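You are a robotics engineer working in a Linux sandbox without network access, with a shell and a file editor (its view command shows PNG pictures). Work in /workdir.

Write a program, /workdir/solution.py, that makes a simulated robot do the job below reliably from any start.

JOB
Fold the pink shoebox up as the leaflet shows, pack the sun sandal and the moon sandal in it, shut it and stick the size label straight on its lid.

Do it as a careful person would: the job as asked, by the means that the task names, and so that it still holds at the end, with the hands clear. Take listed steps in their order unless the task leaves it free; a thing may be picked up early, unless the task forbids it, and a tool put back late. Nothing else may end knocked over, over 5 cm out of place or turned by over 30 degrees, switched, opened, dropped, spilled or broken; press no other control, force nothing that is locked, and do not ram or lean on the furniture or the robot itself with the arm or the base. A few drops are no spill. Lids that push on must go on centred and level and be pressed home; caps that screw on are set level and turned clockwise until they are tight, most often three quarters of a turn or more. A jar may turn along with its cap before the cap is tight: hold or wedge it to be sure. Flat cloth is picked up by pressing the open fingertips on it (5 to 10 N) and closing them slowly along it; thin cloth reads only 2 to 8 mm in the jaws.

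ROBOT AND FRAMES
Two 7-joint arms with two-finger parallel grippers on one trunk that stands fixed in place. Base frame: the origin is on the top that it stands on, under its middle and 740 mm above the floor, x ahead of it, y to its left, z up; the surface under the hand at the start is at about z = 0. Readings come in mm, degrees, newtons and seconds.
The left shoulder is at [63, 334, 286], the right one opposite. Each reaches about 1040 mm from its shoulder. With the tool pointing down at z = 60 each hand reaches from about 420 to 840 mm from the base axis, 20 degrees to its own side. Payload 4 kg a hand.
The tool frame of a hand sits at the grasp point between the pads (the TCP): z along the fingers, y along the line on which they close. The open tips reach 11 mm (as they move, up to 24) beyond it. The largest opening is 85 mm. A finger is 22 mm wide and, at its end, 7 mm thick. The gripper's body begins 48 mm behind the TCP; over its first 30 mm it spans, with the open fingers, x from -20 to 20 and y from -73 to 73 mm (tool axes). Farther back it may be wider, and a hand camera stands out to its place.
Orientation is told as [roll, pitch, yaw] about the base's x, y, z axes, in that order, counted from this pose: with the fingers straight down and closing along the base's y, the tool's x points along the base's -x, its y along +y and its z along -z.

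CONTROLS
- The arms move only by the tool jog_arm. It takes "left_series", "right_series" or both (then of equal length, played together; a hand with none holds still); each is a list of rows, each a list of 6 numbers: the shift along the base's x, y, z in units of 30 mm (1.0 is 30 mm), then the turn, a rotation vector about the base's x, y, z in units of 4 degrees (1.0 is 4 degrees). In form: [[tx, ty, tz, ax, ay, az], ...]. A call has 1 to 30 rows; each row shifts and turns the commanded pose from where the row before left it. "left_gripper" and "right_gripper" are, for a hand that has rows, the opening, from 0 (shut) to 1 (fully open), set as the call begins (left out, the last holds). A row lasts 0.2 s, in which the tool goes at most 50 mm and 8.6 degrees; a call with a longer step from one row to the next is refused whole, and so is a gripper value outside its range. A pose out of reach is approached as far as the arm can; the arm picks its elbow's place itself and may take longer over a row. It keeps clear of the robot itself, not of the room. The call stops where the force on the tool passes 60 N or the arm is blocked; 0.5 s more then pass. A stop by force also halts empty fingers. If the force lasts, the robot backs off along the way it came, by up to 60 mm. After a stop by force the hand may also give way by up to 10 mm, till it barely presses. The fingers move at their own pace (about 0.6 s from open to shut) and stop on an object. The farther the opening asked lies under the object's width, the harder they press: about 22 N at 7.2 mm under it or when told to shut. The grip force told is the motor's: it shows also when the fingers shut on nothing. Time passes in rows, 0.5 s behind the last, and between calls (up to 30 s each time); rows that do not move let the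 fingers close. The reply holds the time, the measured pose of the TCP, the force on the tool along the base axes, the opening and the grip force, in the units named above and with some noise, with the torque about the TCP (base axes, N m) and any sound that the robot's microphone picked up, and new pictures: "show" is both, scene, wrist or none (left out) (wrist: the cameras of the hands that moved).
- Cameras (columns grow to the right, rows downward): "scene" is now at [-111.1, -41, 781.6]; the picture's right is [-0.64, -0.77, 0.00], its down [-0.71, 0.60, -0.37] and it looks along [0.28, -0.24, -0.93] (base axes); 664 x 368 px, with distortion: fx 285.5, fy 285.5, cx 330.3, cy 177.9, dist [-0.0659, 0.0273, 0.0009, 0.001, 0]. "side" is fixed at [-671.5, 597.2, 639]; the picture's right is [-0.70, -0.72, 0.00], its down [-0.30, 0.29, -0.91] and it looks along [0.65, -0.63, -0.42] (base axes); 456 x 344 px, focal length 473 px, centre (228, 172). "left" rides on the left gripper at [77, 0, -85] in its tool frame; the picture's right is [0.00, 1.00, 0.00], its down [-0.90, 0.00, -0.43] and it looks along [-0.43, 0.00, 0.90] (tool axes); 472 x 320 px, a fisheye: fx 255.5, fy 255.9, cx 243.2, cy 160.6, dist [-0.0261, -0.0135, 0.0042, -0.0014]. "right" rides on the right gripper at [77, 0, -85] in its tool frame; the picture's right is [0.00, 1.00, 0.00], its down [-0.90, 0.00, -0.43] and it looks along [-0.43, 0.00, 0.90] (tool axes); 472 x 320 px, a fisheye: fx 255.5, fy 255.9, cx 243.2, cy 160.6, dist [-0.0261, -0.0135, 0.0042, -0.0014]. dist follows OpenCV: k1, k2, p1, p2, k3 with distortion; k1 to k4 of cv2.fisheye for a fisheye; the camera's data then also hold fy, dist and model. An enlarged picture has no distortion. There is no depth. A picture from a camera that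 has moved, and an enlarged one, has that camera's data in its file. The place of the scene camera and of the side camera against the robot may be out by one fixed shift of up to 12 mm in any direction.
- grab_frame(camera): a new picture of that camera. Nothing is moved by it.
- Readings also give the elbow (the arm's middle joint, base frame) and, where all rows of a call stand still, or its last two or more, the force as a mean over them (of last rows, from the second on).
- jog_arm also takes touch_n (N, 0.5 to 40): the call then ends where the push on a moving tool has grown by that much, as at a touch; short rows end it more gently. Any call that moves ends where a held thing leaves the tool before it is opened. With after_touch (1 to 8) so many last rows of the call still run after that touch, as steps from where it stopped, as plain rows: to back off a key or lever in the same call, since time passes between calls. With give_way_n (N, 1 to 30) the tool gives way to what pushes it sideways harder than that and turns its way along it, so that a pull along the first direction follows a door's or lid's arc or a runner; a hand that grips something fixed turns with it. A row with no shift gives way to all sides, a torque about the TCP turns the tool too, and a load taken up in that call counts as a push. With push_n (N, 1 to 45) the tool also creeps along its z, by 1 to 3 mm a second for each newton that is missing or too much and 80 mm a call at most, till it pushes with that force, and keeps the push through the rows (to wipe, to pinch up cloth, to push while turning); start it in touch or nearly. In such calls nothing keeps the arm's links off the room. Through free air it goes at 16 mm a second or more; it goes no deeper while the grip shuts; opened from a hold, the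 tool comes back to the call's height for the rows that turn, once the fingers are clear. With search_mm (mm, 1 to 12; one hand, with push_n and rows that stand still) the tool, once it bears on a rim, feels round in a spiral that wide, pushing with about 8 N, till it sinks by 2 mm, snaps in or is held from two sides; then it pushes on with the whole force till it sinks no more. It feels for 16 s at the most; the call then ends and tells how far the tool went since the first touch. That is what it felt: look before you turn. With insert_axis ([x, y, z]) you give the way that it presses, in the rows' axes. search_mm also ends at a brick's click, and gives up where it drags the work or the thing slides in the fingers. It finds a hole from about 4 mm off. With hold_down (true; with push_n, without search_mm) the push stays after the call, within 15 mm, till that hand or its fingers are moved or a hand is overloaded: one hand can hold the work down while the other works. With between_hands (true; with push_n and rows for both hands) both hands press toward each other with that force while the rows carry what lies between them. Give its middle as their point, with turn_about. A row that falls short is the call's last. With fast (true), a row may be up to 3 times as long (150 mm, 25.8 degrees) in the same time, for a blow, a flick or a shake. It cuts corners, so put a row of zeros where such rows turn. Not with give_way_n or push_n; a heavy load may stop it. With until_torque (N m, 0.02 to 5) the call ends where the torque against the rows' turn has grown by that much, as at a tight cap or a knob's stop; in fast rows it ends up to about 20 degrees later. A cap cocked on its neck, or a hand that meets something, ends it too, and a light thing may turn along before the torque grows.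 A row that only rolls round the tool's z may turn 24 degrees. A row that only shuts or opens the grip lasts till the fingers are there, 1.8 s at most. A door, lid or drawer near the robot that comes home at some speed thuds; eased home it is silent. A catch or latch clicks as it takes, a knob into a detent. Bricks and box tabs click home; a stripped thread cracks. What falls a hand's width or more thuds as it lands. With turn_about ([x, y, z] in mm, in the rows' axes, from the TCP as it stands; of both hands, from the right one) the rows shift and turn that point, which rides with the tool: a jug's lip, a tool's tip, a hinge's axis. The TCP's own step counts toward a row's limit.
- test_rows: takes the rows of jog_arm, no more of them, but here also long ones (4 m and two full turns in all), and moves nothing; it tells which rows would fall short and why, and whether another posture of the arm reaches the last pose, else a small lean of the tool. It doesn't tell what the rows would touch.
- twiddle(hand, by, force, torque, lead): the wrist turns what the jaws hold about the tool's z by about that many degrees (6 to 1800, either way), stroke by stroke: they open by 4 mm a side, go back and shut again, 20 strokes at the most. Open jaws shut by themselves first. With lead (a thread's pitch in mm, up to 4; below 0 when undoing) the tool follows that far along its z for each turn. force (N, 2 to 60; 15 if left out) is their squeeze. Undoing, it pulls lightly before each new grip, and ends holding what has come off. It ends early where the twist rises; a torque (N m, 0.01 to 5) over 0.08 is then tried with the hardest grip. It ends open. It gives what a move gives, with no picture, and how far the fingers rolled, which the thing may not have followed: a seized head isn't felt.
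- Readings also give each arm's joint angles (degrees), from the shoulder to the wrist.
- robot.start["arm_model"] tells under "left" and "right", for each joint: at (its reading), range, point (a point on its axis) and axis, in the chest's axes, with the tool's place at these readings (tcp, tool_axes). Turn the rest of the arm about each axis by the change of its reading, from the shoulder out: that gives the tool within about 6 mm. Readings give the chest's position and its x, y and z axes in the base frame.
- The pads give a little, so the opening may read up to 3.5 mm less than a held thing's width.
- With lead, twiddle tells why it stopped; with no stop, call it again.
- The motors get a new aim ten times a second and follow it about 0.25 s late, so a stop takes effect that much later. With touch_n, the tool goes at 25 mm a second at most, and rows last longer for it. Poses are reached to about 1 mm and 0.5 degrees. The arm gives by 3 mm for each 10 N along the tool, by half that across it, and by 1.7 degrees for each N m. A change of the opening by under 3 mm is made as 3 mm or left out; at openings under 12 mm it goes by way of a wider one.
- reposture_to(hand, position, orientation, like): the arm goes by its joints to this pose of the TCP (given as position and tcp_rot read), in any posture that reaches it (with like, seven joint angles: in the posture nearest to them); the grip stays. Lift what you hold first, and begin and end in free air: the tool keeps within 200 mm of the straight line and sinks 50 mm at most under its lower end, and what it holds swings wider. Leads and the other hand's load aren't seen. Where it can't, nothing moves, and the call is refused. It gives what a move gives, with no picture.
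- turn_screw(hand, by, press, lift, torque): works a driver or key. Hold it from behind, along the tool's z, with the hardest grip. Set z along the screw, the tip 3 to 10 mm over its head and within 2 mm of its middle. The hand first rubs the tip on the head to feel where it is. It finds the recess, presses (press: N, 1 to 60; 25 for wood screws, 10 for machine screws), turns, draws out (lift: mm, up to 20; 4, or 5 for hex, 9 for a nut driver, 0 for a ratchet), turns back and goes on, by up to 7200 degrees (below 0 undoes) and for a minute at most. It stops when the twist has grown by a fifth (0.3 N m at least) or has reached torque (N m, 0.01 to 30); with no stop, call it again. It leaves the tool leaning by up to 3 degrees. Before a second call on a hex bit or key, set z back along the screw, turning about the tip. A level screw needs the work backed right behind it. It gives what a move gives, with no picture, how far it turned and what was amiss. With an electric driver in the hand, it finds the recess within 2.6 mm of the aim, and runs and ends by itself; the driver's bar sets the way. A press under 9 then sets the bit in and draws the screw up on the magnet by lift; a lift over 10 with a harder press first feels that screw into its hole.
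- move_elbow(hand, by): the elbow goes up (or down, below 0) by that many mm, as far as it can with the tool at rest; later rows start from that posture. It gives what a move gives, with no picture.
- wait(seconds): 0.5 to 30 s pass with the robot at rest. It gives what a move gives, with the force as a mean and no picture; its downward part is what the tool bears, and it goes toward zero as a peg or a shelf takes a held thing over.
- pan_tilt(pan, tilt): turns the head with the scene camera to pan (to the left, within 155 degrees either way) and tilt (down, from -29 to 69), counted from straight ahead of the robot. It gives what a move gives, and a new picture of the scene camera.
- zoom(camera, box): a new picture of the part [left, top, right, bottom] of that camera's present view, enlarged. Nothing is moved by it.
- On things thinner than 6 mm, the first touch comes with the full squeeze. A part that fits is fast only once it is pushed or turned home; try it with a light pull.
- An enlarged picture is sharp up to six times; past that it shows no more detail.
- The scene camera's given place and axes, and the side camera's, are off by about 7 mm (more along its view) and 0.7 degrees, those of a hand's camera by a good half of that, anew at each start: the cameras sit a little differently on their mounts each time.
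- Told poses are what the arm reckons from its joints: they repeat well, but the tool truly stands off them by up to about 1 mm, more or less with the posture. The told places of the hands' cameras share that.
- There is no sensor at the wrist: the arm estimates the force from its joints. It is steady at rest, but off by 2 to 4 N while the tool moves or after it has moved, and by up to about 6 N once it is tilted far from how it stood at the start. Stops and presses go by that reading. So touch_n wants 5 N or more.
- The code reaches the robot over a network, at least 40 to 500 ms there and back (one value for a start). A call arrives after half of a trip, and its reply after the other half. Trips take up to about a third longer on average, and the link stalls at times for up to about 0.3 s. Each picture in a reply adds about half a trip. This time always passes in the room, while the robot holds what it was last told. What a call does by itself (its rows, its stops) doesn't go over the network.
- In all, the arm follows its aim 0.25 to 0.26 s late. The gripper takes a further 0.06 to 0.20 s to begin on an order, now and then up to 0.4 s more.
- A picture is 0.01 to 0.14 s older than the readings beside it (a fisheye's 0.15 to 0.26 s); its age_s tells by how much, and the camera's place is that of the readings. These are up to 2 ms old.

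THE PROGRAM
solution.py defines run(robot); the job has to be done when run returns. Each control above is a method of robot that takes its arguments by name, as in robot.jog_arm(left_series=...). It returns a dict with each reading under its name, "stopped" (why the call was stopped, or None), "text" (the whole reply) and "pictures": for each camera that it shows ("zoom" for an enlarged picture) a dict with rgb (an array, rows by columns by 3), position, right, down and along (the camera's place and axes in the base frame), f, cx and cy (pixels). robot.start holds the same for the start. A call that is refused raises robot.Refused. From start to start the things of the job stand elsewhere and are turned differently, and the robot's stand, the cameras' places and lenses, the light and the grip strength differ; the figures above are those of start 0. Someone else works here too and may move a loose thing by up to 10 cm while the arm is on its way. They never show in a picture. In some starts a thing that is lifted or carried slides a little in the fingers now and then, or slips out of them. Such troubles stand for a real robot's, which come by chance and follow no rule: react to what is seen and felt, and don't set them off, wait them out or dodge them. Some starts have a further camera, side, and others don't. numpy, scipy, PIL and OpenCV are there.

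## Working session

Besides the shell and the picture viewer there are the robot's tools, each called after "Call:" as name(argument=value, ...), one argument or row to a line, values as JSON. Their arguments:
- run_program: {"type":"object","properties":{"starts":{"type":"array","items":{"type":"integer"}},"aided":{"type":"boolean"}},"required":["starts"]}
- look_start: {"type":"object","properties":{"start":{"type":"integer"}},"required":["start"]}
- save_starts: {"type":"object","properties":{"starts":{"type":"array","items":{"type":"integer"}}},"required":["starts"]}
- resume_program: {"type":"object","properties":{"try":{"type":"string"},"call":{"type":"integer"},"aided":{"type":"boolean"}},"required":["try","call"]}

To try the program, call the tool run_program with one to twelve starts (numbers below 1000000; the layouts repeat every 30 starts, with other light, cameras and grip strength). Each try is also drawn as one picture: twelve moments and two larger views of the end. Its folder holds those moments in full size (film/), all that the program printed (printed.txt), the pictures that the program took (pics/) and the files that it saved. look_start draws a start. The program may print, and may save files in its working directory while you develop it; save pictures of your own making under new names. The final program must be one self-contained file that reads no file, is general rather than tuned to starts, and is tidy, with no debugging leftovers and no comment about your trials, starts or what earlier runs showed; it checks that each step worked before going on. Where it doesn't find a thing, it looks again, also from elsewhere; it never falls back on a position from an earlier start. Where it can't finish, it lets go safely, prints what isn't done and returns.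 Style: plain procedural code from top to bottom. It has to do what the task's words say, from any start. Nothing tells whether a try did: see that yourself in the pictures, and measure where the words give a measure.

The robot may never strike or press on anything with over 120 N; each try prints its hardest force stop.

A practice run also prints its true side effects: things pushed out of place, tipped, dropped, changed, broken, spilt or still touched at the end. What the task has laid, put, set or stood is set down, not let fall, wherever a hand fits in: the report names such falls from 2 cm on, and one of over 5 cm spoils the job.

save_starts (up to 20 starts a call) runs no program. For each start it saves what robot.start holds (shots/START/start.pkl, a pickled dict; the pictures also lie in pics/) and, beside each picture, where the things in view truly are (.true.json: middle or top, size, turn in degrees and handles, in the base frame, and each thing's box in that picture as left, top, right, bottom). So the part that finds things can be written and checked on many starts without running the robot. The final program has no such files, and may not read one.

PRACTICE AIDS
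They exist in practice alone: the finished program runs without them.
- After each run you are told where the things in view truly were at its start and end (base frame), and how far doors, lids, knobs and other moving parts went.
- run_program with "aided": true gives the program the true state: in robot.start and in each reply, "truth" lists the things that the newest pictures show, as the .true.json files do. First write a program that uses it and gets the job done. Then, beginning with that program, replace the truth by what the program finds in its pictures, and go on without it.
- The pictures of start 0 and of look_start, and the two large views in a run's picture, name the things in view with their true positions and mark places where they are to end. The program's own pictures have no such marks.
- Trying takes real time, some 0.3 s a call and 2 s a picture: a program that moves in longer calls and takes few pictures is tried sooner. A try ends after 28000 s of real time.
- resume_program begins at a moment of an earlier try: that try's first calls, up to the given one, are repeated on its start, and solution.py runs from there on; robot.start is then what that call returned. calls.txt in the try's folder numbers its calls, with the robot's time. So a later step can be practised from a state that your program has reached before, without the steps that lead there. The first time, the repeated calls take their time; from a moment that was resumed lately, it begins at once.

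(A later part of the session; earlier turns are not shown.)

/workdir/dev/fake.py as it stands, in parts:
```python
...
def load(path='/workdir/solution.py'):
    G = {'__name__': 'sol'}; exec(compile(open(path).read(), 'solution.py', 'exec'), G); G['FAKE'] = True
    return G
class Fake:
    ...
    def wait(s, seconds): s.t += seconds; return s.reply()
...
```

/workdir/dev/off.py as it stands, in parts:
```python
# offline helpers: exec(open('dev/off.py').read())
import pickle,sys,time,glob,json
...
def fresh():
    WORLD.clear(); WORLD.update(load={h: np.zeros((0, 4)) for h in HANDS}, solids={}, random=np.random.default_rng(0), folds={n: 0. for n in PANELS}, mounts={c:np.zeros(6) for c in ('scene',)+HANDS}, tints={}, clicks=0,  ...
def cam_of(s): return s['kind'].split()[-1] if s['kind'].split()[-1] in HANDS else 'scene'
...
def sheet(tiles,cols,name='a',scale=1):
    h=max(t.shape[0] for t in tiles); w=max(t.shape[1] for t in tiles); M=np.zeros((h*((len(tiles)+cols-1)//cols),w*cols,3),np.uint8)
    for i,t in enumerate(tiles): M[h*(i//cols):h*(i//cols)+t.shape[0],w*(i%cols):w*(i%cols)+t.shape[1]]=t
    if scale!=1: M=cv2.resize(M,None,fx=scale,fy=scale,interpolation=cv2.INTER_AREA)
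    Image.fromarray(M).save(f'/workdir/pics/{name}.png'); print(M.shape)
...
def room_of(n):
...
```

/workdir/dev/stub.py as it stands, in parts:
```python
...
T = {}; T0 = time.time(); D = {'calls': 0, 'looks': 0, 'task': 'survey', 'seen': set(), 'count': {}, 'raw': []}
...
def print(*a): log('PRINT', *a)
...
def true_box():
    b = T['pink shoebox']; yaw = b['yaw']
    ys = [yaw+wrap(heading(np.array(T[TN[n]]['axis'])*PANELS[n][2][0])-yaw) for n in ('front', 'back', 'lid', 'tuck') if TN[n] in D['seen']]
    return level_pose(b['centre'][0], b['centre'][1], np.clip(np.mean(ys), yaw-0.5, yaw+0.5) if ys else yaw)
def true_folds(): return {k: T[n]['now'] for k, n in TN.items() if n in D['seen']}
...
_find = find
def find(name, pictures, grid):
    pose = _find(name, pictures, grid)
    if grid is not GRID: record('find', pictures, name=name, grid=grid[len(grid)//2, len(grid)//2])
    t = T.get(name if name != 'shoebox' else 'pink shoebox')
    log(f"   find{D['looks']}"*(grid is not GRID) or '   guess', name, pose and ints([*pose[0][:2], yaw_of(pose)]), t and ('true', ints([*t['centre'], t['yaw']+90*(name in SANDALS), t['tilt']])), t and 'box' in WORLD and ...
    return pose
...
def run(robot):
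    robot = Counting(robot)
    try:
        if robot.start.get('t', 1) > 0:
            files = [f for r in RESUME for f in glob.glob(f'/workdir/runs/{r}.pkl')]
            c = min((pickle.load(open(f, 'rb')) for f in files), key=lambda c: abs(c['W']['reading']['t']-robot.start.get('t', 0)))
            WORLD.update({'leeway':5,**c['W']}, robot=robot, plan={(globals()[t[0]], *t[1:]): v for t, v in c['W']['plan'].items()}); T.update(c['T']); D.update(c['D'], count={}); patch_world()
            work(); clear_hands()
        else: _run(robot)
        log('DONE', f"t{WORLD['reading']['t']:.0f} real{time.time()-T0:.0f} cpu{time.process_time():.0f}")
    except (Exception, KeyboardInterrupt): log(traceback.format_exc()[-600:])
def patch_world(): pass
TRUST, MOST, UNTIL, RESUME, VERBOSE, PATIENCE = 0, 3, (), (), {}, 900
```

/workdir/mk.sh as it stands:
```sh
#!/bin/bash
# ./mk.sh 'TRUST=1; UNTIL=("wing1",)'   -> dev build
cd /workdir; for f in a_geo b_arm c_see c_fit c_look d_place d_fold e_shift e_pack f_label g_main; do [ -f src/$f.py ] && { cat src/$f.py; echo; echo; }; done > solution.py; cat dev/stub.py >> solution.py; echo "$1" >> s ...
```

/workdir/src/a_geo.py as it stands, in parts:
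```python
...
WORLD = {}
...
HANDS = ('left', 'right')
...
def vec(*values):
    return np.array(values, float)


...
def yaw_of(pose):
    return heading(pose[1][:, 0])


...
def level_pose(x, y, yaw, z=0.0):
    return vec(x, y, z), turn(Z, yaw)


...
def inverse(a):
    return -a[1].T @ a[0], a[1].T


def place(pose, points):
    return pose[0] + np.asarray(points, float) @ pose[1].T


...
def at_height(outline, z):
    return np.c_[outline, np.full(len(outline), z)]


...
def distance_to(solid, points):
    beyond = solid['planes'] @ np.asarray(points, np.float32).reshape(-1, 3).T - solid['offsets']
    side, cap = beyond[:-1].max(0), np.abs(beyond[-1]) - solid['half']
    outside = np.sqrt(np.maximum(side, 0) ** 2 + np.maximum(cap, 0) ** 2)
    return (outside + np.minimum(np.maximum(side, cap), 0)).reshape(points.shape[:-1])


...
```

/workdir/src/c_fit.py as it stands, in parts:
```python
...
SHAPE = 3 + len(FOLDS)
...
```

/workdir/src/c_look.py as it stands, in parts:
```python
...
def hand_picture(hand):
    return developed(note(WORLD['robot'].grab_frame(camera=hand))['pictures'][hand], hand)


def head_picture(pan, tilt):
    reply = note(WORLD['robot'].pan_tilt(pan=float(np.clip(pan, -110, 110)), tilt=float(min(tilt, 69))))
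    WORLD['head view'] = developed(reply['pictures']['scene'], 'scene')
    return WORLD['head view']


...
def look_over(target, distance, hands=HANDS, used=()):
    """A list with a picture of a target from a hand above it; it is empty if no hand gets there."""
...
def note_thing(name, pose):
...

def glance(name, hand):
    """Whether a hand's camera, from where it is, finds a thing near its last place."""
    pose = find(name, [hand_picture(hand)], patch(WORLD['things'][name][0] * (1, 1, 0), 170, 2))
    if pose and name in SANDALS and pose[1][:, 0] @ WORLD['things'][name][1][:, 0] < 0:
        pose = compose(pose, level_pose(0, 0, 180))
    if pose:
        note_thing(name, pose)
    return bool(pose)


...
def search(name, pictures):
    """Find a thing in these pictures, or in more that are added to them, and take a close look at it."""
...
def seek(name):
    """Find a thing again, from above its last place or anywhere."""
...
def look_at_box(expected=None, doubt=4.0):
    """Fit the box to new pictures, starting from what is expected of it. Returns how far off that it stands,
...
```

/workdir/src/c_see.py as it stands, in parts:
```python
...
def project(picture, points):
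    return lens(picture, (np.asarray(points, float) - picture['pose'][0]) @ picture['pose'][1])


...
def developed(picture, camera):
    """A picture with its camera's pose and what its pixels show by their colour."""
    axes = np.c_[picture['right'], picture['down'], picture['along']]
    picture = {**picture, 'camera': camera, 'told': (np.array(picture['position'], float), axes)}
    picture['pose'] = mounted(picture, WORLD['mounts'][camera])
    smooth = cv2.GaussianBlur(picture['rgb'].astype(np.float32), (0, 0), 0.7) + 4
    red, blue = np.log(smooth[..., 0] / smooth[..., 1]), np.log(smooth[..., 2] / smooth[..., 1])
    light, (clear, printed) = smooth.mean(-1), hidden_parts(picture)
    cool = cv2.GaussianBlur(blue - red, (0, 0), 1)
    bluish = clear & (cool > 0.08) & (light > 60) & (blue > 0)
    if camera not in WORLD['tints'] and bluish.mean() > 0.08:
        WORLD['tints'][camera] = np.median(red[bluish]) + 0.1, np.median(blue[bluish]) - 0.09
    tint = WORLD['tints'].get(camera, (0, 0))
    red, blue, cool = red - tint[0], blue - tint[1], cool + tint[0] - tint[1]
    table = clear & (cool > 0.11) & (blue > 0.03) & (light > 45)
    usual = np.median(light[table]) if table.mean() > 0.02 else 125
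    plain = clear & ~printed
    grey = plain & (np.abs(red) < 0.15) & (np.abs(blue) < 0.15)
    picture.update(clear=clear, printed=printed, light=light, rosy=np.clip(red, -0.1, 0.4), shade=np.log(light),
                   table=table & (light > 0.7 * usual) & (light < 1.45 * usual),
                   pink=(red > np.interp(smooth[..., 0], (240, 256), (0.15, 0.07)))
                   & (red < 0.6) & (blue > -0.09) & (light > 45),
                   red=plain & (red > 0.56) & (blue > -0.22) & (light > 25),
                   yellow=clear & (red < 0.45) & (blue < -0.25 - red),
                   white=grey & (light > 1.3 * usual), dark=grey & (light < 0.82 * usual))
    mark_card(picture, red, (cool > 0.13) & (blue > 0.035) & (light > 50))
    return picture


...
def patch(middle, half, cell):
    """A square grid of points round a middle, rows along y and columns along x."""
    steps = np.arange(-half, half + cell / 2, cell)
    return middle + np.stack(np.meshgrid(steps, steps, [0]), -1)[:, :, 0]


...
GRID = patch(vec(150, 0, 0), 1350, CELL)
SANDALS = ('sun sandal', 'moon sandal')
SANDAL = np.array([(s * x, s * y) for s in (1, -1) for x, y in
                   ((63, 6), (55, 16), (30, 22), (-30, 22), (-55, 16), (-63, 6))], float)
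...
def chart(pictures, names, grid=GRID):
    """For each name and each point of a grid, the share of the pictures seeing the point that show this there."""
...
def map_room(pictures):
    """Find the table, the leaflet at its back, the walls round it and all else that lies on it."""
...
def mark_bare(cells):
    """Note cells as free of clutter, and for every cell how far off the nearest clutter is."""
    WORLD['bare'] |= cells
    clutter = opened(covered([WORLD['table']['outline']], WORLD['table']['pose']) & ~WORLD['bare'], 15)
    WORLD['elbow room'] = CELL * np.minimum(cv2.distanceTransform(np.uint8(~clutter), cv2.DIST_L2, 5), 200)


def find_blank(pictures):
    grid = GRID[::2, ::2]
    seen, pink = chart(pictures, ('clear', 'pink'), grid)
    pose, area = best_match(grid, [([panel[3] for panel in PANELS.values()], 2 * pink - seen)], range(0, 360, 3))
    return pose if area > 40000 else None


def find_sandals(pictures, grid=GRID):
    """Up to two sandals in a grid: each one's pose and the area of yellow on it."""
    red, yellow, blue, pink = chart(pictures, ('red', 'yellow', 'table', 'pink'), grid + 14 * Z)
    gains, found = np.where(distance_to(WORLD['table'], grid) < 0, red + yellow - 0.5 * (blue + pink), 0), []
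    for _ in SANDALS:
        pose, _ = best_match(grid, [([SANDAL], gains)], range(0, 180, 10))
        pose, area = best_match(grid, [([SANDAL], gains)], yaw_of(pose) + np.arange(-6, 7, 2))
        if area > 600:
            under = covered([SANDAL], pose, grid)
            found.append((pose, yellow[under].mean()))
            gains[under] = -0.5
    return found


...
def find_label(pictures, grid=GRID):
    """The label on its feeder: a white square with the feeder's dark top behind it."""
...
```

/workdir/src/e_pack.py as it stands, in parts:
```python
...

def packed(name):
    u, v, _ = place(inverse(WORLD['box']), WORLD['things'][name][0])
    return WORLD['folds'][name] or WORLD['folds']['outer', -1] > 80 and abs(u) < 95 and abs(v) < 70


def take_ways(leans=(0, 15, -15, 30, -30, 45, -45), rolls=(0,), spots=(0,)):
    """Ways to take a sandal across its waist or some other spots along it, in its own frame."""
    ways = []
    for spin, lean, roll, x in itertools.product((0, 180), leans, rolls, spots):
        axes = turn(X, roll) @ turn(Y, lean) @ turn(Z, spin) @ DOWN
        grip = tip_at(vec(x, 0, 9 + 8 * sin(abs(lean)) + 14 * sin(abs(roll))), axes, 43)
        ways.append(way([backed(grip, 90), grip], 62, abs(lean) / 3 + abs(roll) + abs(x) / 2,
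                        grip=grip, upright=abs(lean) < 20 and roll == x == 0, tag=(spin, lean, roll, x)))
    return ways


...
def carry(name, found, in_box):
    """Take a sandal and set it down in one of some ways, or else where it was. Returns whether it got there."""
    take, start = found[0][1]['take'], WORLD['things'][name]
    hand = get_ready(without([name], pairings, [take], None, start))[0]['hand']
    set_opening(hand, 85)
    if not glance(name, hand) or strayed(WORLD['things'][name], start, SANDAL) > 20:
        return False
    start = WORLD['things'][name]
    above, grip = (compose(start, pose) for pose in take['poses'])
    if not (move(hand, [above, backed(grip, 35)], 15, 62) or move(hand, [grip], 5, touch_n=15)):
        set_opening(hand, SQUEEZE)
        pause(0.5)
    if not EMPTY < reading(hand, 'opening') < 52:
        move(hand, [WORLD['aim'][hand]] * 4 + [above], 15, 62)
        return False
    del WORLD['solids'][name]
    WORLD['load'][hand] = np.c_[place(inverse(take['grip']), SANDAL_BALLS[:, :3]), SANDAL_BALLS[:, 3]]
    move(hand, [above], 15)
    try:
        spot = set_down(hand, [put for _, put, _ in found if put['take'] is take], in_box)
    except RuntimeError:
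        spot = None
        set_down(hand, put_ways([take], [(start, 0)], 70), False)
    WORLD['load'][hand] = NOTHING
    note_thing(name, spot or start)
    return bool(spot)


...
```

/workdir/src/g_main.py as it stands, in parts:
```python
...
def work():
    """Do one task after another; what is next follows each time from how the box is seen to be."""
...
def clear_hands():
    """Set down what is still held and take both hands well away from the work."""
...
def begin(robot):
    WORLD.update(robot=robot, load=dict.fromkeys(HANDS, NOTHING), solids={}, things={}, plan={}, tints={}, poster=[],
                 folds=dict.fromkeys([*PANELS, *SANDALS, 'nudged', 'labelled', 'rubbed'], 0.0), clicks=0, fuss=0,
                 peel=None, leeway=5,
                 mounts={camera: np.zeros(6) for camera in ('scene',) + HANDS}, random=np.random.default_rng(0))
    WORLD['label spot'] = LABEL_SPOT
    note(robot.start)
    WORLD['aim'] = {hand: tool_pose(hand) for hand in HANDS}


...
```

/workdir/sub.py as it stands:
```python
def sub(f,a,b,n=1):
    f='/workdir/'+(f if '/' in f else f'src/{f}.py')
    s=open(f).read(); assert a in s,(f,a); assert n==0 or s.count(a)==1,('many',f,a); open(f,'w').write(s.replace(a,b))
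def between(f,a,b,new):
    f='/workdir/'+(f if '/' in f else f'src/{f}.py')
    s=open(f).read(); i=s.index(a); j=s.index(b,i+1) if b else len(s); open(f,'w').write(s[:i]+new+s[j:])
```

```bash
cd /workdir && cat src/f_label.py; sed -n 1,140p src/d_fold.py
```

```text
# ---------------------------------------------------------------- the label

LABEL_HALF, LABEL_BEND, LID_TOP = 46.0, 15.3, 68.6
LABEL_SPOT = level_pose(18, 1, 0, LID_TOP)
LABEL_BALLS = np.array([(x, y, 0, 16) for x in (-34, 0, 34) for y in (-34, 0, 34)], float)


def bent_up(grip, angle):
    return compose(swung(-LABEL_BEND * Y, X, -angle), grip)


def peel_ways(side, spin, slant):
    """Ways to pinch a free corner of the label, curl it off its backing and lift it, in the label's frame."""
    along = cos(slant) * Y - side * sin(slant) * X
    grip = tip_at(vec(side * (32 - 4 * sin(2 * slant)), -33 - 4 * abs(sin(2 * slant)), 0), tool_axes(along, spin * Z))
    ways = []
    for angle in (30, 20, 42, 54):
        pose = bent_up(grip, angle)
        under = shifted(pose, -Z * (3 + max(0, (31 * sin(angle) - 16) / cos(angle))))
        curled = compose(swung(side * LABEL_BEND * X, Y, -15 * side), pose)
        legs = [leg([backed(shifted(under, -30 * Y), 50), shifted(under, -30 * Y), under], 10, opening=32),
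                leg([pose], 4), leg([pose], opening=0), leg([curled, shifted(curled, 12 * Z)], 3),
                leg([shifted(pose, (40 + 70 * sin(angle)) * Z)], 10)]
        ways.append(stroke([legs], abs(angle - 35) / 4 + abs(slant) / 4, grip=grip, side=side, slant=slant, tag=(side, spin, slant, angle)))
    return ways


def lay_ways(peel):
    """The edge that is far from the fingers is set on the lid first, then the label is let down about it.
    Until then it sags, most of all about the bend behind the pinched corner.
    The lower finger gets off the glue by standing that corner up and sliding down along it."""
    sideways = peel['slant'] > 50
    quarter = level_pose(0, 0, 90 * peel['side'] * sideways)
    spot, grip = compose(LABEL_SPOT, quarter), compose(inverse(quarter), peel['grip'])
    ways, side = [], -peel['side'] if sideways else peel['side']
    for angle, droop in ((35, 15), (50, 11), (62, 7)):
        def at(slope, roll=0.0):
            held = compose(swung(side * LABEL_BEND * X, Y, side * roll), bent_up(grip, angle - slope))
            return compose(spot, compose(swung(LABEL_HALF * Y, X, -slope), held))

        sag, roll = (droop / 2, droop) if sideways else (droop, droop / 2)
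        poses = [at(angle + sag, roll)] + [at(a) for a in np.linspace(angle, 0, 6)]
        steep = [compose(spot, bent_up(grip, a)) for a in np.linspace(angle, 66, 4)]
        down, away = spot[1] @ (0, cos(66), -sin(66)), shifted(steep[-1], spot[1] @ (0, -32, 24))
        acts = [[leg([shifted(poses[0], 45 * Z), shifted(poses[0], 8 * Z)], 8), leg(poses, 4)],
                [leg(steep, 4), leg(steep[-1:], opening=8), leg([shifted(steep[-1], 8 * down)], 1.5, rest=0.5),
                 leg([shifted(steep[-1], 4 * down)], 5, opening=26), leg([away], 4), leg([backed(away, 50)], 10)]]
        sheet = shifted(compose(spot, swung(LABEL_HALF * Y, X, -angle - sag)), 45 * Z)
        ways.append(stroke(acts, peel['cost'] + (angle - 35) / 3, hands=(peel['hand'],), peel=peel,
                           sheet=compose(sheet, inverse(quarter)), tag=(peel['tag'], angle)))
    return ways


def peels_past(card):
    """The best options for peeling the label off, each with another hand or pinch."""
    peels = [peel for hand, *pinch in itertools.product(HANDS, (1, -1), (1, -1), (0, 20, -20, 45, 60, 75))
             for peel in without(['size label'], options, hand, peel_ways(*pinch), WORLD['things']['size label'], card)[:1]]
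    return sorted(peels, key=lambda peel: peel['cost'])[:14]


def label_job():
    peels = [WORLD['peel']] if WORLD['peel'] else peels_past(box_solids())
    ways = [w for peel in peels or peels_past([]) for w in lay_ways(peel)]
    return {**job_of(ways, None, {'labelled': 1}, PANELS),
            'do': lay_label if WORLD['peel'] else peel_label, 'barred': not peels}


def peel_label(task, found):
    """Measure the label from above, see from the hand that it is still there, and peel it off."""
    planned = WORLD['things']['size label']
    for _ in range(2):
        seek('size label')
        start = WORLD['things']['size label']
        if strayed(planned, start, LABEL) > 15:
            return
        peels = [{**lay['peel'], 'hands': lay['hands']} for _, lay, _ in found[:6]]
        peel, _ = get_ready([pairing for w in peels for pairing in without(['size label'], pairings, [w], None, start)[:2]])
        hand = peel['hand']
        seen = find('size label', [hand_picture(hand)], patch(start[0] * (1, 1, 0), 170, 2))
        if seen and np.linalg.norm(seen[0] - start[0]) < 14:
            break
    if not run_legs(hand, peel['acts'][0], start):
        draw_back(hand)
    WORLD['load'][hand] = np.c_[place(inverse(peel['grip']), LABEL_BALLS[:, :3]), LABEL_BALLS[:, 3]]
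    WORLD['peel'] = peel


def label_holder(lay):
    """Bring the free hand over the laid label, if it can get there while the other keeps still. Returns its way."""
    hand, side, still = OTHER[lay['hand']], lay['peel']['side'], reading(lay['hand'], 'joint angles')
    holds = hold_ways([place(LABEL_SPOT, (-side * x, y, 0)) for x, y in ((25, 25), (0, 30), (30, 0))])
    release = options(lay['hand'], [stroke(lay['acts'][1:])], WORLD['box'], [], True)
    for hold in [w for busy in release for w in options(hand, holds, WORLD['box'], [])
                 if gap_between(w['balls'], busy['balls']).min() > 18][:12:3]:
        now = reading(hand, 'joint angles')
        stops = route(hand, now, hold['joints'], still, 0)
        if stops is not None and all(reposture(hand, a, b) for a, b in zip([now] + stops, stops)):
            return hold
    return {'hand': hand}


def lay_label(task, found):
    """Hold the label over the lid, see with the other hand how it sits in the fingers, and lay it on."""
    watches = look_ways(place(LABEL_SPOT, (0, 20, 80)), 230)
    for watch in watches:
        watch['cost'] += 40 * watch['poses'][0][1][1] @ GAZE
    lay = line_up(lay_ways(WORLD['peel']), watches)
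    hand, sheet = lay['hand'], compose(WORLD['box'], lay['sheet'])
    seen = find_sheet(hand_picture(OTHER[hand]), sheet) or find_sheet(close_up(place(sheet, at_height(2 * LABEL, 0))), sheet)
    feeder = WORLD['things']['size label']
    left_behind = not seen and find_label(look_over(feeder[0], 230) or [close_up(place(feeder, at_height(3 * LABEL, 0)))],
                                          patch(feeder[0] * (1, 1, 0), 170, 2))
    if not left_behind:
        slip = compose(inverse(seen), sheet) if seen and strayed(seen, sheet, LABEL) > 20 else ORIGIN
        ways = lay_ways({**WORLD['peel'], 'grip': compose(slip, WORLD['peel']['grip'])})
        lay = get_ready(pairings(ways, None, WORLD['box'], []))[0]
    WORLD['load'][hand], WORLD['peel'] = NOTHING, None
    if left_behind:
        set_opening(hand, 32)
        note_thing('size label', left_behind)
        return
    run_legs(hand, lay['acts'][0], WORLD['box'])
    play({**lay, 'acts': lay['acts'][1:]}, label_holder(lay))
    WORLD['folds']['labelled'] = 1
    look_at_box({'lid': 90, 'tuck': 90}, 10)


def label_on_lid():
    """Whether the label is seen on the lid; its place there is noted."""
    spot = compose(WORLD['box'], LABEL_SPOT)
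    pictures = look_over(spot[0], 230) + [close_up(place(spot, at_height(2 * LABEL, 0)))]
    label = next(filter(None, (find_sheet(picture, spot) for picture in pictures)), None)
    if label:
        WORLD['label spot'] = compose(inverse(WORLD['box']), label)
    return bool(label)


def rub_job():
    """Dab the label down all over, from the edge that was laid first to the corner that was held."""
    ways = []
    for spin, tilt in itertools.product(range(0, 360, 45), (0, 15, -15, 30, -30)):
        dabs = [standing_on(place(WORLD['label spot'], (x, y, 0)), turn(Z, spin) @ turn(Y, tilt) @ DOWN)
                for y in (30, 0, -28) for x in (-30, 0, 30)]
        legs = [leg([backed(dabs[0], 80), shifted(dabs[0], 12 * Z)], opening=0)]
        legs += [leg([shifted(dab, vec(0, 8, 14)), dab], 12, then=partial(press_once, force=8)) for dab in dabs]
        ways.append(stroke([legs + [leg([backed(dabs[-1], 80)])]], abs(tilt) / 2, tag=(spin, tilt)))
    return {**job_of(ways, None, {'rubbed': 1}, LID), 'do': rub}


def rub(task, found):
    seen = label_on_lid()
    perform(task, found)
    if not (seen or label_on_lid()):
        WORLD['folds'].update(labelled=0, rubbed=0)
        raise RuntimeError('the label is not on the lid')
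# ---------------------------------------------------------------- strokes on the box

def leg(poses, step=25.0, opening=None, rest=0.0, bear=None, then=None, limit=None):
    """A part of a stroke: poses to go through, mm a row, the opening set at its start, seconds held at its end."""
    return {'poses': poses, 'step': step, 'opening': opening, 'rest': rest, 'bear': bear, 'then': then, 'limit': limit}


def stroke(acts, cost=0.0, **details):
    """A way made of acts, each a list of legs; the two hands take turns, act by act."""
    legs = [part for act in acts for part in act]
    poses = [pose for part in legs for pose in part['poses']]
    return way(poses, max(part['opening'] or 0 for part in legs), cost, acts=acts, **details)


def sprung(angle):
    """The angle that a crease springs back to after it has been held at this one."""
    return angle * (0.4 + 0.00145 * abs(angle))


def standing_on(point, axes):
    """The pose in which the shut fingertips just touch a level surface at a point."""
    return tip_at(point + Z * (np.abs(axes[2, :2]) @ (11, 6.5)), axes)


def hold_ways(spots, push=None, tilts=(0, 15, -15, 28, -28, 40, -40)):
    """Ways to press the card down at one of the spots; the fingers are stiffest against a push along their x."""
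    ways, stances = [], [*itertools.product(range(0, 360, 30), tilts, [0]),
                         *itertools.product(range(0, 360, 90), tilts[:3], (15, -15, 28, -28))]
    for (rank, spot), (spin, tilt, lean) in itertools.product(enumerate(spots), stances):
        axes = turn(Z, spin) @ turn(Y, tilt) @ turn(X, lean) @ DOWN
        pose = standing_on(vec(*spot, CARD)[:3], axes)
        askew = 0 if push is None else abs(axes[:, 1] @ push)
        acts = [[leg([backed(pose, 90), shifted(pose, 3 * Z)], opening=0, then=hold_down)],
                [leg([], then=partial(let_up, by=35)), leg([shifted(pose, 28 * Z), backed(shifted(pose, 28 * Z), 75)])]]
        ways.append(stroke(acts, 3 * rank + abs(tilt) / 8 + abs(lean) / 3 + 12 * askew, touch=len(spot) > 2, tag=(spot, spin, tilt, lean)))
    return ways


def press_down(hand, force, **options):
    for _ in range(4):
        still = {f'{hand}_series': [[0] * 6] * 8}
        if not note(WORLD['robot'].jog_arm(**still, push_n=force, insert_axis=[0, 0, -1], **options))['stopped']:
            break
    WORLD['aim'][hand] = tool_pose(hand)


def let_up(hand, by):
    """Rise after a press, by more than the arm has given under it."""
    move(hand, [shifted(WORLD['aim'][hand], by * Z)], 10)
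    WORLD['aim'][hand] = tool_pose(hand)


def press_once(hand, force, opening=None):
    press_down(hand, force)
    if opening:
        set_opening(hand, opening)
    let_up(hand, 12 + 0.7 * force)


def set_tabs(out, hand):
    """Press on the wall's top with the palm, each time a little elsewhere, until the tabs click into their slots."""
    clicks, pose = WORLD['clicks'], WORLD['aim'][hand]
    for outward in (1.5, 3, 0, 4.5):
        move(hand, [shifted(pose, WORLD['box'][1] @ out * outward)], 8)
        set_opening(hand, 7.5)
        pause(0.5)
        press_once(hand, 42, 13)
        if WORLD['clicks'] > clicks:
            break


def hold_down(hand):
    press_down(hand, 18, hold_down=True)


def jammed(hand):
    """Whether the pinched card has refused to go along with the hand."""
    return np.linalg.norm(tool_pose(hand)[0] - WORLD['aim'][hand][0]) > 5 or reading(hand, 'opening') > 4.5


def bear_on(hand, toward, idle):
    """Push on until the fingers bear firmly on the card's edge. Returns how much farther that took them."""
    extra = np.zeros(3)
    while np.linalg.norm(extra) < 9:
        lack = 11 - (idle - reading(hand, 'contact_force')) @ toward
        if lack < 1:
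            break
        step = min(4.0, 0.7 * lack + 0.5) * toward
        move(hand, [shifted(WORLD['aim'][hand], step)], 5)
        extra += step
    return extra


def run_legs(hand, legs, frame):
    """Go through some legs that are given in a frame. Returns whether the hand got to their end."""
    extra = np.zeros(3)
    for part in legs:
        idle = reading(hand, 'contact_force')
        poses = [shifted(compose(frame, pose), extra * np.clip(2 - k / 4, 0, 1)) for k, pose in enumerate(part['poses'])]
        if move(hand, poses, part['step'], part['opening'], **({'touch_n': part['limit']} if part['limit'] else {})):
            return False
        extra = np.zeros(3) if part['bear'] is None else bear_on(hand, WORLD['box'][1] @ part['bear'], idle)
        if part['rest']:
            pause(part['rest'])
        if part['then'] and part['then'](hand):
            return False
    return True


def draw_back(hand):
    """Let go of the card and take the hand off it."""
    WORLD['aim'][hand] = tool_pose(hand)
    set_opening(hand, max(25.0, float(reading(hand, 'opening'))))
    move(hand, [shifted(backed(tool_pose(hand), 80), 15 * Z)], 10)


def play(work, holder):
    """Let the two hands take turns at their acts; if one is stopped, both let go."""
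    for held, worked in itertools.zip_longest(holder.get('acts', []), work['acts'], fillvalue=[]):
        if not (run_legs(holder['hand'], held, WORLD['box']) and run_legs(work['hand'], worked, WORLD['box'])):
            for w in (work, holder):
                if 'acts' in w:
                    draw_back(w['hand'])
            break
    WORLD['aim'] = {hand: tool_pose(hand) for hand in HANDS}


def perform(task, found):
    """Get ready, look again, do the task if the box is still as it was, and look at what came of it."""
    work, holder = get_ready(found)
    if look_at_box() > 15 or next_task() != task:
        return
    job = job_for(task)
    for w, ways in ((work, job['ways']), (holder, job['holds'])):
        if ways:
            w['acts'] = ways[w['number']]['acts']
    play(work, holder)
    look_at_box(job['after'], 8)
```

```bash
cd /workdir && python3 - <<'E'
exec(open('sub.py').read())
sub('c_see',"""                   yellow=clear & (red < 0.45) & (blue < -0.25 - red),
""","""                   yellow=clear & (red < 0.45) & (blue < -0.25 - red),
                   tan=plain & (red > 0) & (red < 0.25) & (blue < -0.15) & (light > 60),
""")
sub('c_see','''    """Up to two sandals in a grid: each one's pose and the area of yellow on it."""
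    red, yellow, blue, pink = chart(pictures, ('red', 'yellow', 'table', 'pink'), grid + 14 * Z)
    gains, found = np.where(distance_to(WORLD['table'], grid) < 0, red + yellow - 0.5 * (blue + pink), 0), []
''','''    """Up to two sandals in a grid, if need be by their tan soles: each one's pose and the share of yellow on it."""
    red, yellow, tan, blue, pink = chart(pictures, ('red', 'yellow', 'tan', 'table', 'pink'), grid + 14 * Z)
    gains = red + np.maximum(yellow, 0.5 * soles * tan) - 0.5 * (blue + pink)
    gains, found = np.where(distance_to(WORLD['table'], grid) < 0, gains, 0), []
''')
sub('c_see',"def find_sandals(pictures, grid=GRID):","def find_sandals(pictures, grid, soles):")
between('c_look',"def find(name, pictures, grid):","def glance(",'''def is_named(name, pose, yellow):
    """Whether a sandal that is seen is the named one. One that has fallen may lie so that its sign does not show."""
    away = {key: np.linalg.norm(pose[0] - WORLD['things'][key][0]) for key in SANDALS if key in WORLD['things']}
    return ((yellow > 0.012) == (name == 'sun sandal') or away.pop(name, np.inf) < 15
            or name in WORLD['fallen'] and min(away.values()) > 30 and not WORLD['folds']['sun sandal'])


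def find(name, pictures, grid):
    """The pose of a thing that the pictures show on a grid, or None."""
    if name in SANDALS:
        middle = grid[len(grid) // 2, len(grid) // 2]
        whole = [pose for pose, yellow in find_sandals(pictures, grid, name in WORLD['fallen']) if is_named(name, pose, yellow)
                 and np.abs(place(pose, at_height(SANDAL, 0)) - middle).max() < middle[0] - grid[0, 0, 0] - 8]
        return min(whole, key=lambda pose: np.linalg.norm(pose[0] - middle), default=None)
    return find_label(pictures, grid) if name == 'size label' else find_blank(pictures)


''')
sub('e_pack',"""    note_thing(name, spot or start)
    return bool(spot)
""","""    WORLD['fallen'] += [] if spot else [name]
    note_thing(name, spot or start)
    return bool(spot)
""")
sub('g_main',"peel=None, leeway=5,","peel=None, fallen=[], leeway=5,")
sub('dev/off.py',"things={}, leeway=5)","things={}, leeway=5, fallen=[])")
sub('dev/off.py',"{'leeway':5,","{'leeway':5,'fallen':[],")
sub('dev/stub.py',"{'leeway':5,","{'leeway':5,'fallen':[],")
sub('dev/stub.py',"""        if robot.start.get('t', 1) > 0:
""","""        if robot.start.get('t', 1) > 0 and not RESUME:
            robot.start = robot.wait(seconds=0.5); begin(robot)
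            pictures = [head_picture(pan, 62) for pan in (0, -55, -110, 55, 110)] + [hand_picture(hand) for hand in HANDS]
            map_room(pictures); WORLD['box'] = true_box(); WORLD['folds'].update(true_folds())
            WORLD['doubts'] = np.diag(np.r_[np.zeros(SHAPE), np.repeat((8, 0.7, 3, 0.4, 3, 0.4), 3)] ** 2)
            mark_bare(np.linalg.norm(GRID - WORLD['box'][0], axis=-1) < 300); mark_bare(np.linalg.norm(GRID - (150, 0, 0), axis=-1) < 250)
            for k in SANDALS: note_thing(k, level_pose(*T[k]['centre'][:2], T[k]['yaw'] + 90))
            pictures += look_over(WORLD['box'][0], 340, ('left',)) + look_over(WORLD['box'][0], 340, ('right',)); look_at_box()
            note_thing('size label', search('size label', pictures))
            patch_world()
            for k in SANDALS: seek(k)
            work(); clear_hands()
        elif robot.start.get('t', 1) > 0:
""")
E
cat dev/finds.py; grep -n "find_sandals" -r src dev/*.py | grep -v final_ | cut -c1-150; cat runs/082_start168/pics/466_right.json
```

```text
# python3 dev/finds.py RUN id...  : pictures of find records with masks
exec(open('dev/off.py').read())
tiles=[]
for a in sys.argv[1:]:
    if not a.isdigit(): run=a; continue
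    L,P=look(run,int(a))
    for p in P[:1]:
        im=p['rgb'].copy(); name=L['name']
        g=patch(L['grid']*(1,1,0),170,2); pose=find(name,[p],g); t=L['T'].get(name)
        print(a,name,pose and (pose[0],round(yaw_of(pose))),t and (t['centre'],t['yaw']), name in SANDALS and [(q[0],round(y,3)) for q,y in find_sandals([p],g)])
        if pose: cv2.polylines(im,[project(p,place(pose,at_height(along_edges(LABEL,4) if name=='size label' else SANDAL,0 if name=='size label' else 14))).round().astype(np.int32)],True,(0,255,0))
        m=(p['rgb']*0.4).astype(np.uint8)
        for k,c in (('table',(0,0,160)),('red',(255,0,0)),('yellow',(255,255,0)),('white',(255,255,255)),('dark',(0,120,0))): m[p[k]]=c
        m[~p['clear']]//=3
        tiles+=[im,m]
sheet(tiles,4)
src/c_see.py:251:def find_sandals(pictures, grid, soles):
src/c_look.py:74:        whole = [pose for pose, yellow in find_sandals(pictures, grid, name in WORLD['fallen']) if is_named(name, pose, yellow)
dev/finds.py:10:        print(a,name,pose and (pose[0],round(yaw_of(pose))),t and (t['centre'],t['yaw']), name in SANDALS and [(q[0],round(y,3)) for q
dev/sol_080.py:855:def find_sandals(pictures, grid=GRID):
dev/sol_080.py:1163:        whole = [pose for pose, yellow in find_sandals(pictures, grid)
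dev/t1.py:13:    ss=sorted(find_sandals(P),key=lambda s:-s[1]); o+=[f"{err(s[0],T[k],180,90)} y{s[1]:.3f}" for s,k in zip(ss,SANDALS)]+[int(AREA)]
dev/t1.py:19:            q=min(find_sandals([dev(s)],patch(tpose(T[k])[0],170,2)),key=lambda q:np.linalg.norm(q[0][0]-T[k]['centre'])); o+=['H',err(q[
{"position": [396.6, -84.7, 226.6], "right": [0.8663, -0.4996, -0.0014], "down": [-0.4498, -0.781, 0.4332], "along": [-0.2176, -0.3747, -0.9013], "f": 255.5, "cx": 243.2, "cy": 160.6, "fy": 255.9, "dist": [-0.0261, -0.0135, 0.0042, -0.0014], "model": "fisheye", "age_s": 0.22}
```

```bash
cd /workdir && grep -n "fallen" src/*.py && cat > dev/t168.py <<'E'
exec(open('dev/off.py').read())
T=room_of(18); WORLD['folds'].update(dict.fromkeys(SANDALS,0))
hidden_parts0=hidden_parts
def hidden_parts(p):
    c,pr=hidden_parts0(p); c=np.ones_like(c); c[200:]=0
    return c,pr
tiles=[]
for n in ('466_right','469_right','478_right','482_right','441_left','464_left'):
    j=json.load(open(f'runs/082_start168/pics/{n}.json')); j['rgb']=np.array(Image.open(f'runs/082_start168/pics/{n}.png').convert('RGB'))
    p=developed(j,n.split('_')[1]); g=patch(vec(369,-119,0),170,2) if 'right' in n else GRID
    im=p['rgb'].copy()
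    for soles,col in ((0,(0,0,255)),(1,(0,255,0))):
        f=find_sandals([p],g,soles); print(n,soles,[(q[0],round(yaw_of(q)),round(float(y),3)) for q,y in f])
        for q,y in f: cv2.polylines(im,[project(p,place(q,at_height(SANDAL,14))).round().astype(np.int32)],True,col)
    m=(p['rgb']*0.4).astype(np.uint8)
    for k,c in (('table',(0,0,160)),('red',(255,0,0)),('tan',(0,255,255)),('yellow',(255,255,0))): m[p[k]]=c
    tiles+=[im,m]
sheet(tiles,4)
E
python3 dev/t168.py
```

```text
src/c_look.py:64:    """Whether a sandal that is seen is the named one. One that has fallen may lie so that its sign does not show."""
src/c_look.py:67:            or name in WORLD['fallen'] and min(away.values()) > 30 and not WORLD['folds']['sun sandal'])
src/c_look.py:74:        whole = [pose for pose, yellow in find_sandals(pictures, grid, name in WORLD['fallen']) if is_named(name, pose, yellow)
src/e_pack.py:92:    WORLD['fallen'] += [] if spot else [name]
src/g_main.py:82:                 peel=None, fallen=[], leeway=5,
466_right 0 [(array([ 361., -115.,    0.]), 30, 0.012)]
466_right 1 [(array([ 361., -117.,    0.]), 30, 0.012)]
469_right 0 [(array([ 371., -119.,    0.]), 30, 0.007)]
469_right 1 [(array([ 371., -119.,    0.]), 30, 0.007)]
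478_right 0 [(array([ 365., -125.,    0.]), 24, 0.01)]
478_right 1 [(array([ 365., -125.,    0.]), 30, 0.01)]
482_right 0 [(array([ 371., -119.,    0.]), 24, 0.007)]
482_right 1 [(array([ 371., -121.,    0.]), 30, 0.007)]
441_left 0 [(array([270.,  80.,   0.]), 16, 0.054), (array([305., 245.,   0.]), 70, 0.0)]
441_left 1 [(array([270.,  80.,   0.]), 16, 0.054), (array([305., 245.,   0.]), 70, 0.0)]
464_left 0 [(array([305., 205.,   0.]), 134, 0.0)]
464_left 1 [(array([305., 205.,   0.]), 134, 0.0)]
(960, 1888, 3)
```

View /workdir/pics/a.png

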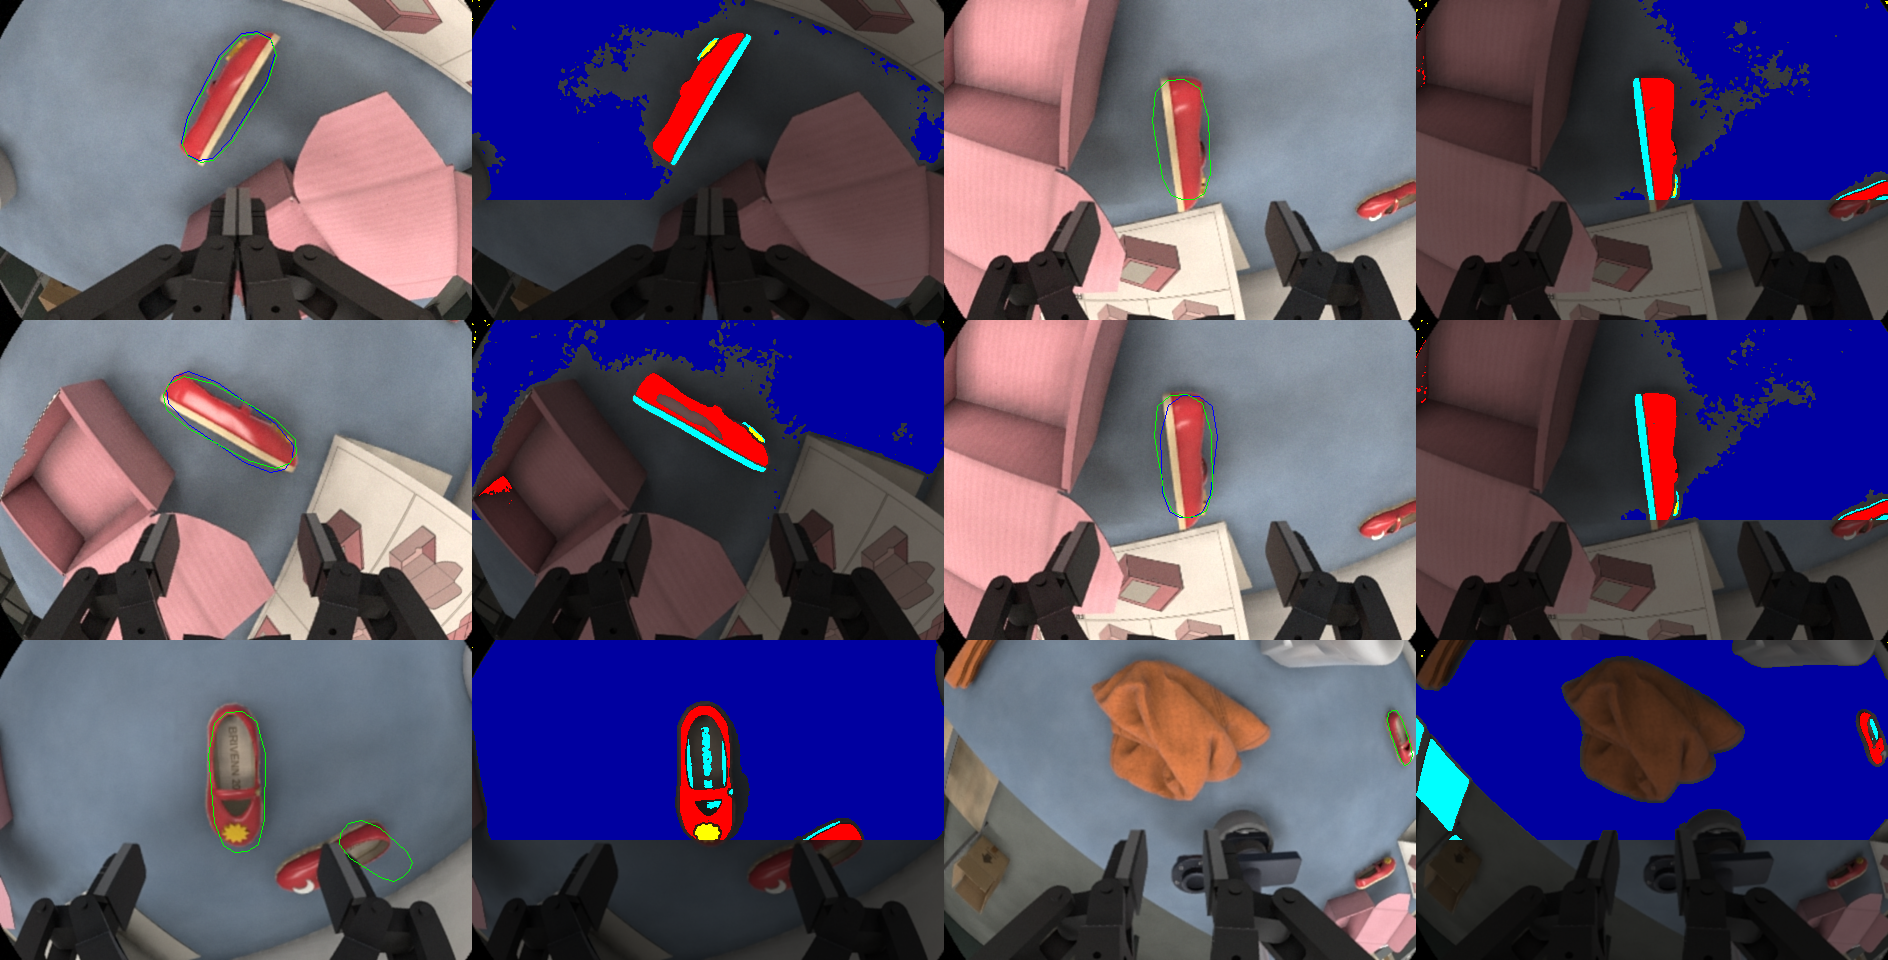

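```bash
cd /workdir && python3 - <<'E'
exec(open('sub.py').read())
between('c_look',"def is_named(","def find(name",'''def is_named(name, pose, yellow):
    """Whether a sandal that is seen is the named one. One that has fallen may hide its sign: it is then the one
    that does not lie where the other is known to be."""
    other = SANDALS[name == SANDALS[0]]
    away = {key: np.linalg.norm(pose[0] - last[0]) for key, last in WORLD['things'].items()}
    if name in WORLD['fallen'] and not (in_tray(pose) if packed(other) else away[other] < 35):
        return True
    return (yellow > 0.012) == (name == 'sun sandal') or away.get(name, np.inf) < 15


''')
between('e_pack',"def packed(name):","def take_ways(",'''def in_tray(pose):
    u, v, _ = place(inverse(WORLD['box']), pose[0])
    return WORLD['folds']['outer', -1] > 80 and abs(u) < 95 and abs(v) < 70


def packed(name):
    return WORLD['folds'][name] or in_tray(WORLD['things'][name])


''')
sub('dev/finds.py',"find_sandals([p],g)","find_sandals([p],g,0)")
E
./mk.sh 'TRUST=2; MOST=5; PATIENCE=2500; UNTIL=("wing1",)'; sed -n 428,438p runs/082_start159/calls.txt
```

```text
428 868.8 s grab_frame
429 868.9 s zoom
430 872.9 s reposture_to
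431 876.1 s reposture_to
432 877.5 s jog_arm
433 877.6 s grab_frame
434 881.6 s reposture_to
435 884.9 s reposture_to
436 885.0 s grab_frame
437 899.7 s reposture_to
438 902.1 s reposture_to
```

Call:
resume_program(
  try="082_start168",
  call=423,
  aided=true,
)

```text
start 168: the program ran to its end; ended at 1340 s after 248 calls; force stops 0; side effects: none; picture: runs/083_start168/film.png
truly, at the start (base frame, mm): pink shoebox middle [309.0, -377.0, 1.0], turned -57.0 degrees; sun sandal middle [133.0, -79.0, 14.0], turned -15.0 degrees; pink shoebox inside top [312.0, -375.0, 2.0], turned -57.0 degrees; moon sandal middle [326.0, -89.0, 14.0], turned 117.0 degrees; size label middle [634.0, -456.0, 75.0], turned -13.0 degrees; leaflet middle [645.0, -117.0, 133.0], turned -42.0 degrees; pink shoebox right outer wall middle [375.0, -480.0, 1.0], turned to -0.0 degrees (shut 90.0, open 0.0); pink shoebox right wall top middle [395.0, -510.0, 1.0], turned to 0.0 degrees (shut 90.0, open 0.0); pink shoebox right inner wall middle [414.0, -540.0, 1.0], turned to 0.0 degrees (shut 90.0, open 0.0); pink shoebox right back ear middle [448.0, -421.0, 1.0], turned to 0.0 degrees (shut 90.0, open 0.0); pink shoebox right front ear middle [292.0, -522.0, 1.0], turned to -0.0 degrees (shut 90.0, open 0.0); pink shoebox tuck flap middle [541.0, -227.0, 1.0], turned to -0.0 degrees (shut 90.0, open 0.0); pink shoebox left lid wing middle [410.0, -186.0, 1.0], turned to 0.0 degrees (shut 90.0, open 0.0); pink shoebox back wall middle [388.0, -326.0, 1.0], turned to -0.0 degrees (shut 90.0, open 0.0); pink shoebox front wall middle [230.0, -428.0, 1.0], turned to 0.0 degrees (shut 90.0, open 0.0); pink shoebox right lid wing middle [524.0, -364.0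, 1.0], turned to 0.0 degrees (shut 90.0, open 0.0)
truly, at the end (base frame, mm): pink shoebox middle [424.0, -413.0, 1.0], turned -96.0 degrees; sun sandal middle [367.0, -113.0, 23.0], turned 128.0 degrees; pink shoebox inside top [428.0, -413.0, 2.0], turned -96.0 degrees; moon sandal middle [324.0, 202.0, 14.0], turned -136.0 degrees; size label middle [634.0, -456.0, 75.0], turned -13.0 degrees; pink shoebox tuck flap middle [594.0, -431.0, 159.0], turned to 41.4 degrees (shut 90.0, open 0.0); pink shoebox lid middle [535.0, -424.0, 100.0], turned to -58.1 degrees (shut 90.0, open 0.0); pink shoebox right lid wing middle [525.0, -530.0, 100.0], turned to -1.2 degrees (shut 90.0, open 0.0); pink shoebox right wall top middle [415.0, -498.0, 69.0], turned to 94.7 degrees (shut 90.0, open 0.0); pink shoebox left lid wing middle [547.0, -319.0, 100.0], turned to -1.2 degrees (shut 90.0, open 0.0); pink shoebox left wall top middle [433.0, -327.0, 69.0], turned to 88.6 degrees (shut 90.0, open 0.0); pink shoebox back wall middle [484.0, -419.0, 35.0], turned to 89.3 degrees (shut 90.0, open 0.0); pink shoebox right back ear middle [448.0, -502.0, 34.0], turned to 89.5 degrees (shut 90.0, open 0.0); pink shoebox right inner wall middle [415.0, -495.0, 35.0], turned to 84.7 degrees (shut 90.0, open 0.0); pink shoebox right outer wall middle [415.0, -501.0, 35.0], turned to 89.6 degrees (shut 90.0, open 0.0); pink shoebox right front ear middle [382.0, -495.0, 33.0], turned to 89.5 degrees (shut 90.0, open 0.0)
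truly, parts that move: pink shoebox right outer wall turns from 90 (shut) to 0 (open) degrees: -0 at the start, -0.1 to 90.4 on the way, 89.6 at the end; pink shoebox right wall top turns from 90 (shut) to 0 (open) degrees: 0 at the start, 0 to 96.1 on the way, 94.7 at the end; pink shoebox right inner wall turns from 90 (shut) to 0 (open) degrees: 0 at the start, 0 to 138.4 on the way, 84.7 at the end; pink shoebox right back ear turns from 90 (shut) to 0 (open) degrees: 0 at the start, -4.8 to 148.3 on the way, 89.5 at the end; pink shoebox right front ear turns from 90 (shut) to 0 (open) degrees: -0 at the start, -73.6 to 147 on the way, 89.5 at the end; pink shoebox tuck flap turns from 90 (shut) to 0 (open) degrees: -0 at the start, -0 to 141.7 on the way, 41.4 at the end; pink shoebox left lid wing turns from 90 (shut) to 0 (open) degrees: 0 at the start, -1.4 to 0.3 on the way, -1.2 at the end; pink shoebox back wall turns from 90 (shut) to 0 (open) degrees: -0 at the start, -0.1 to 138.5 on the way, 89.3 at the end
```

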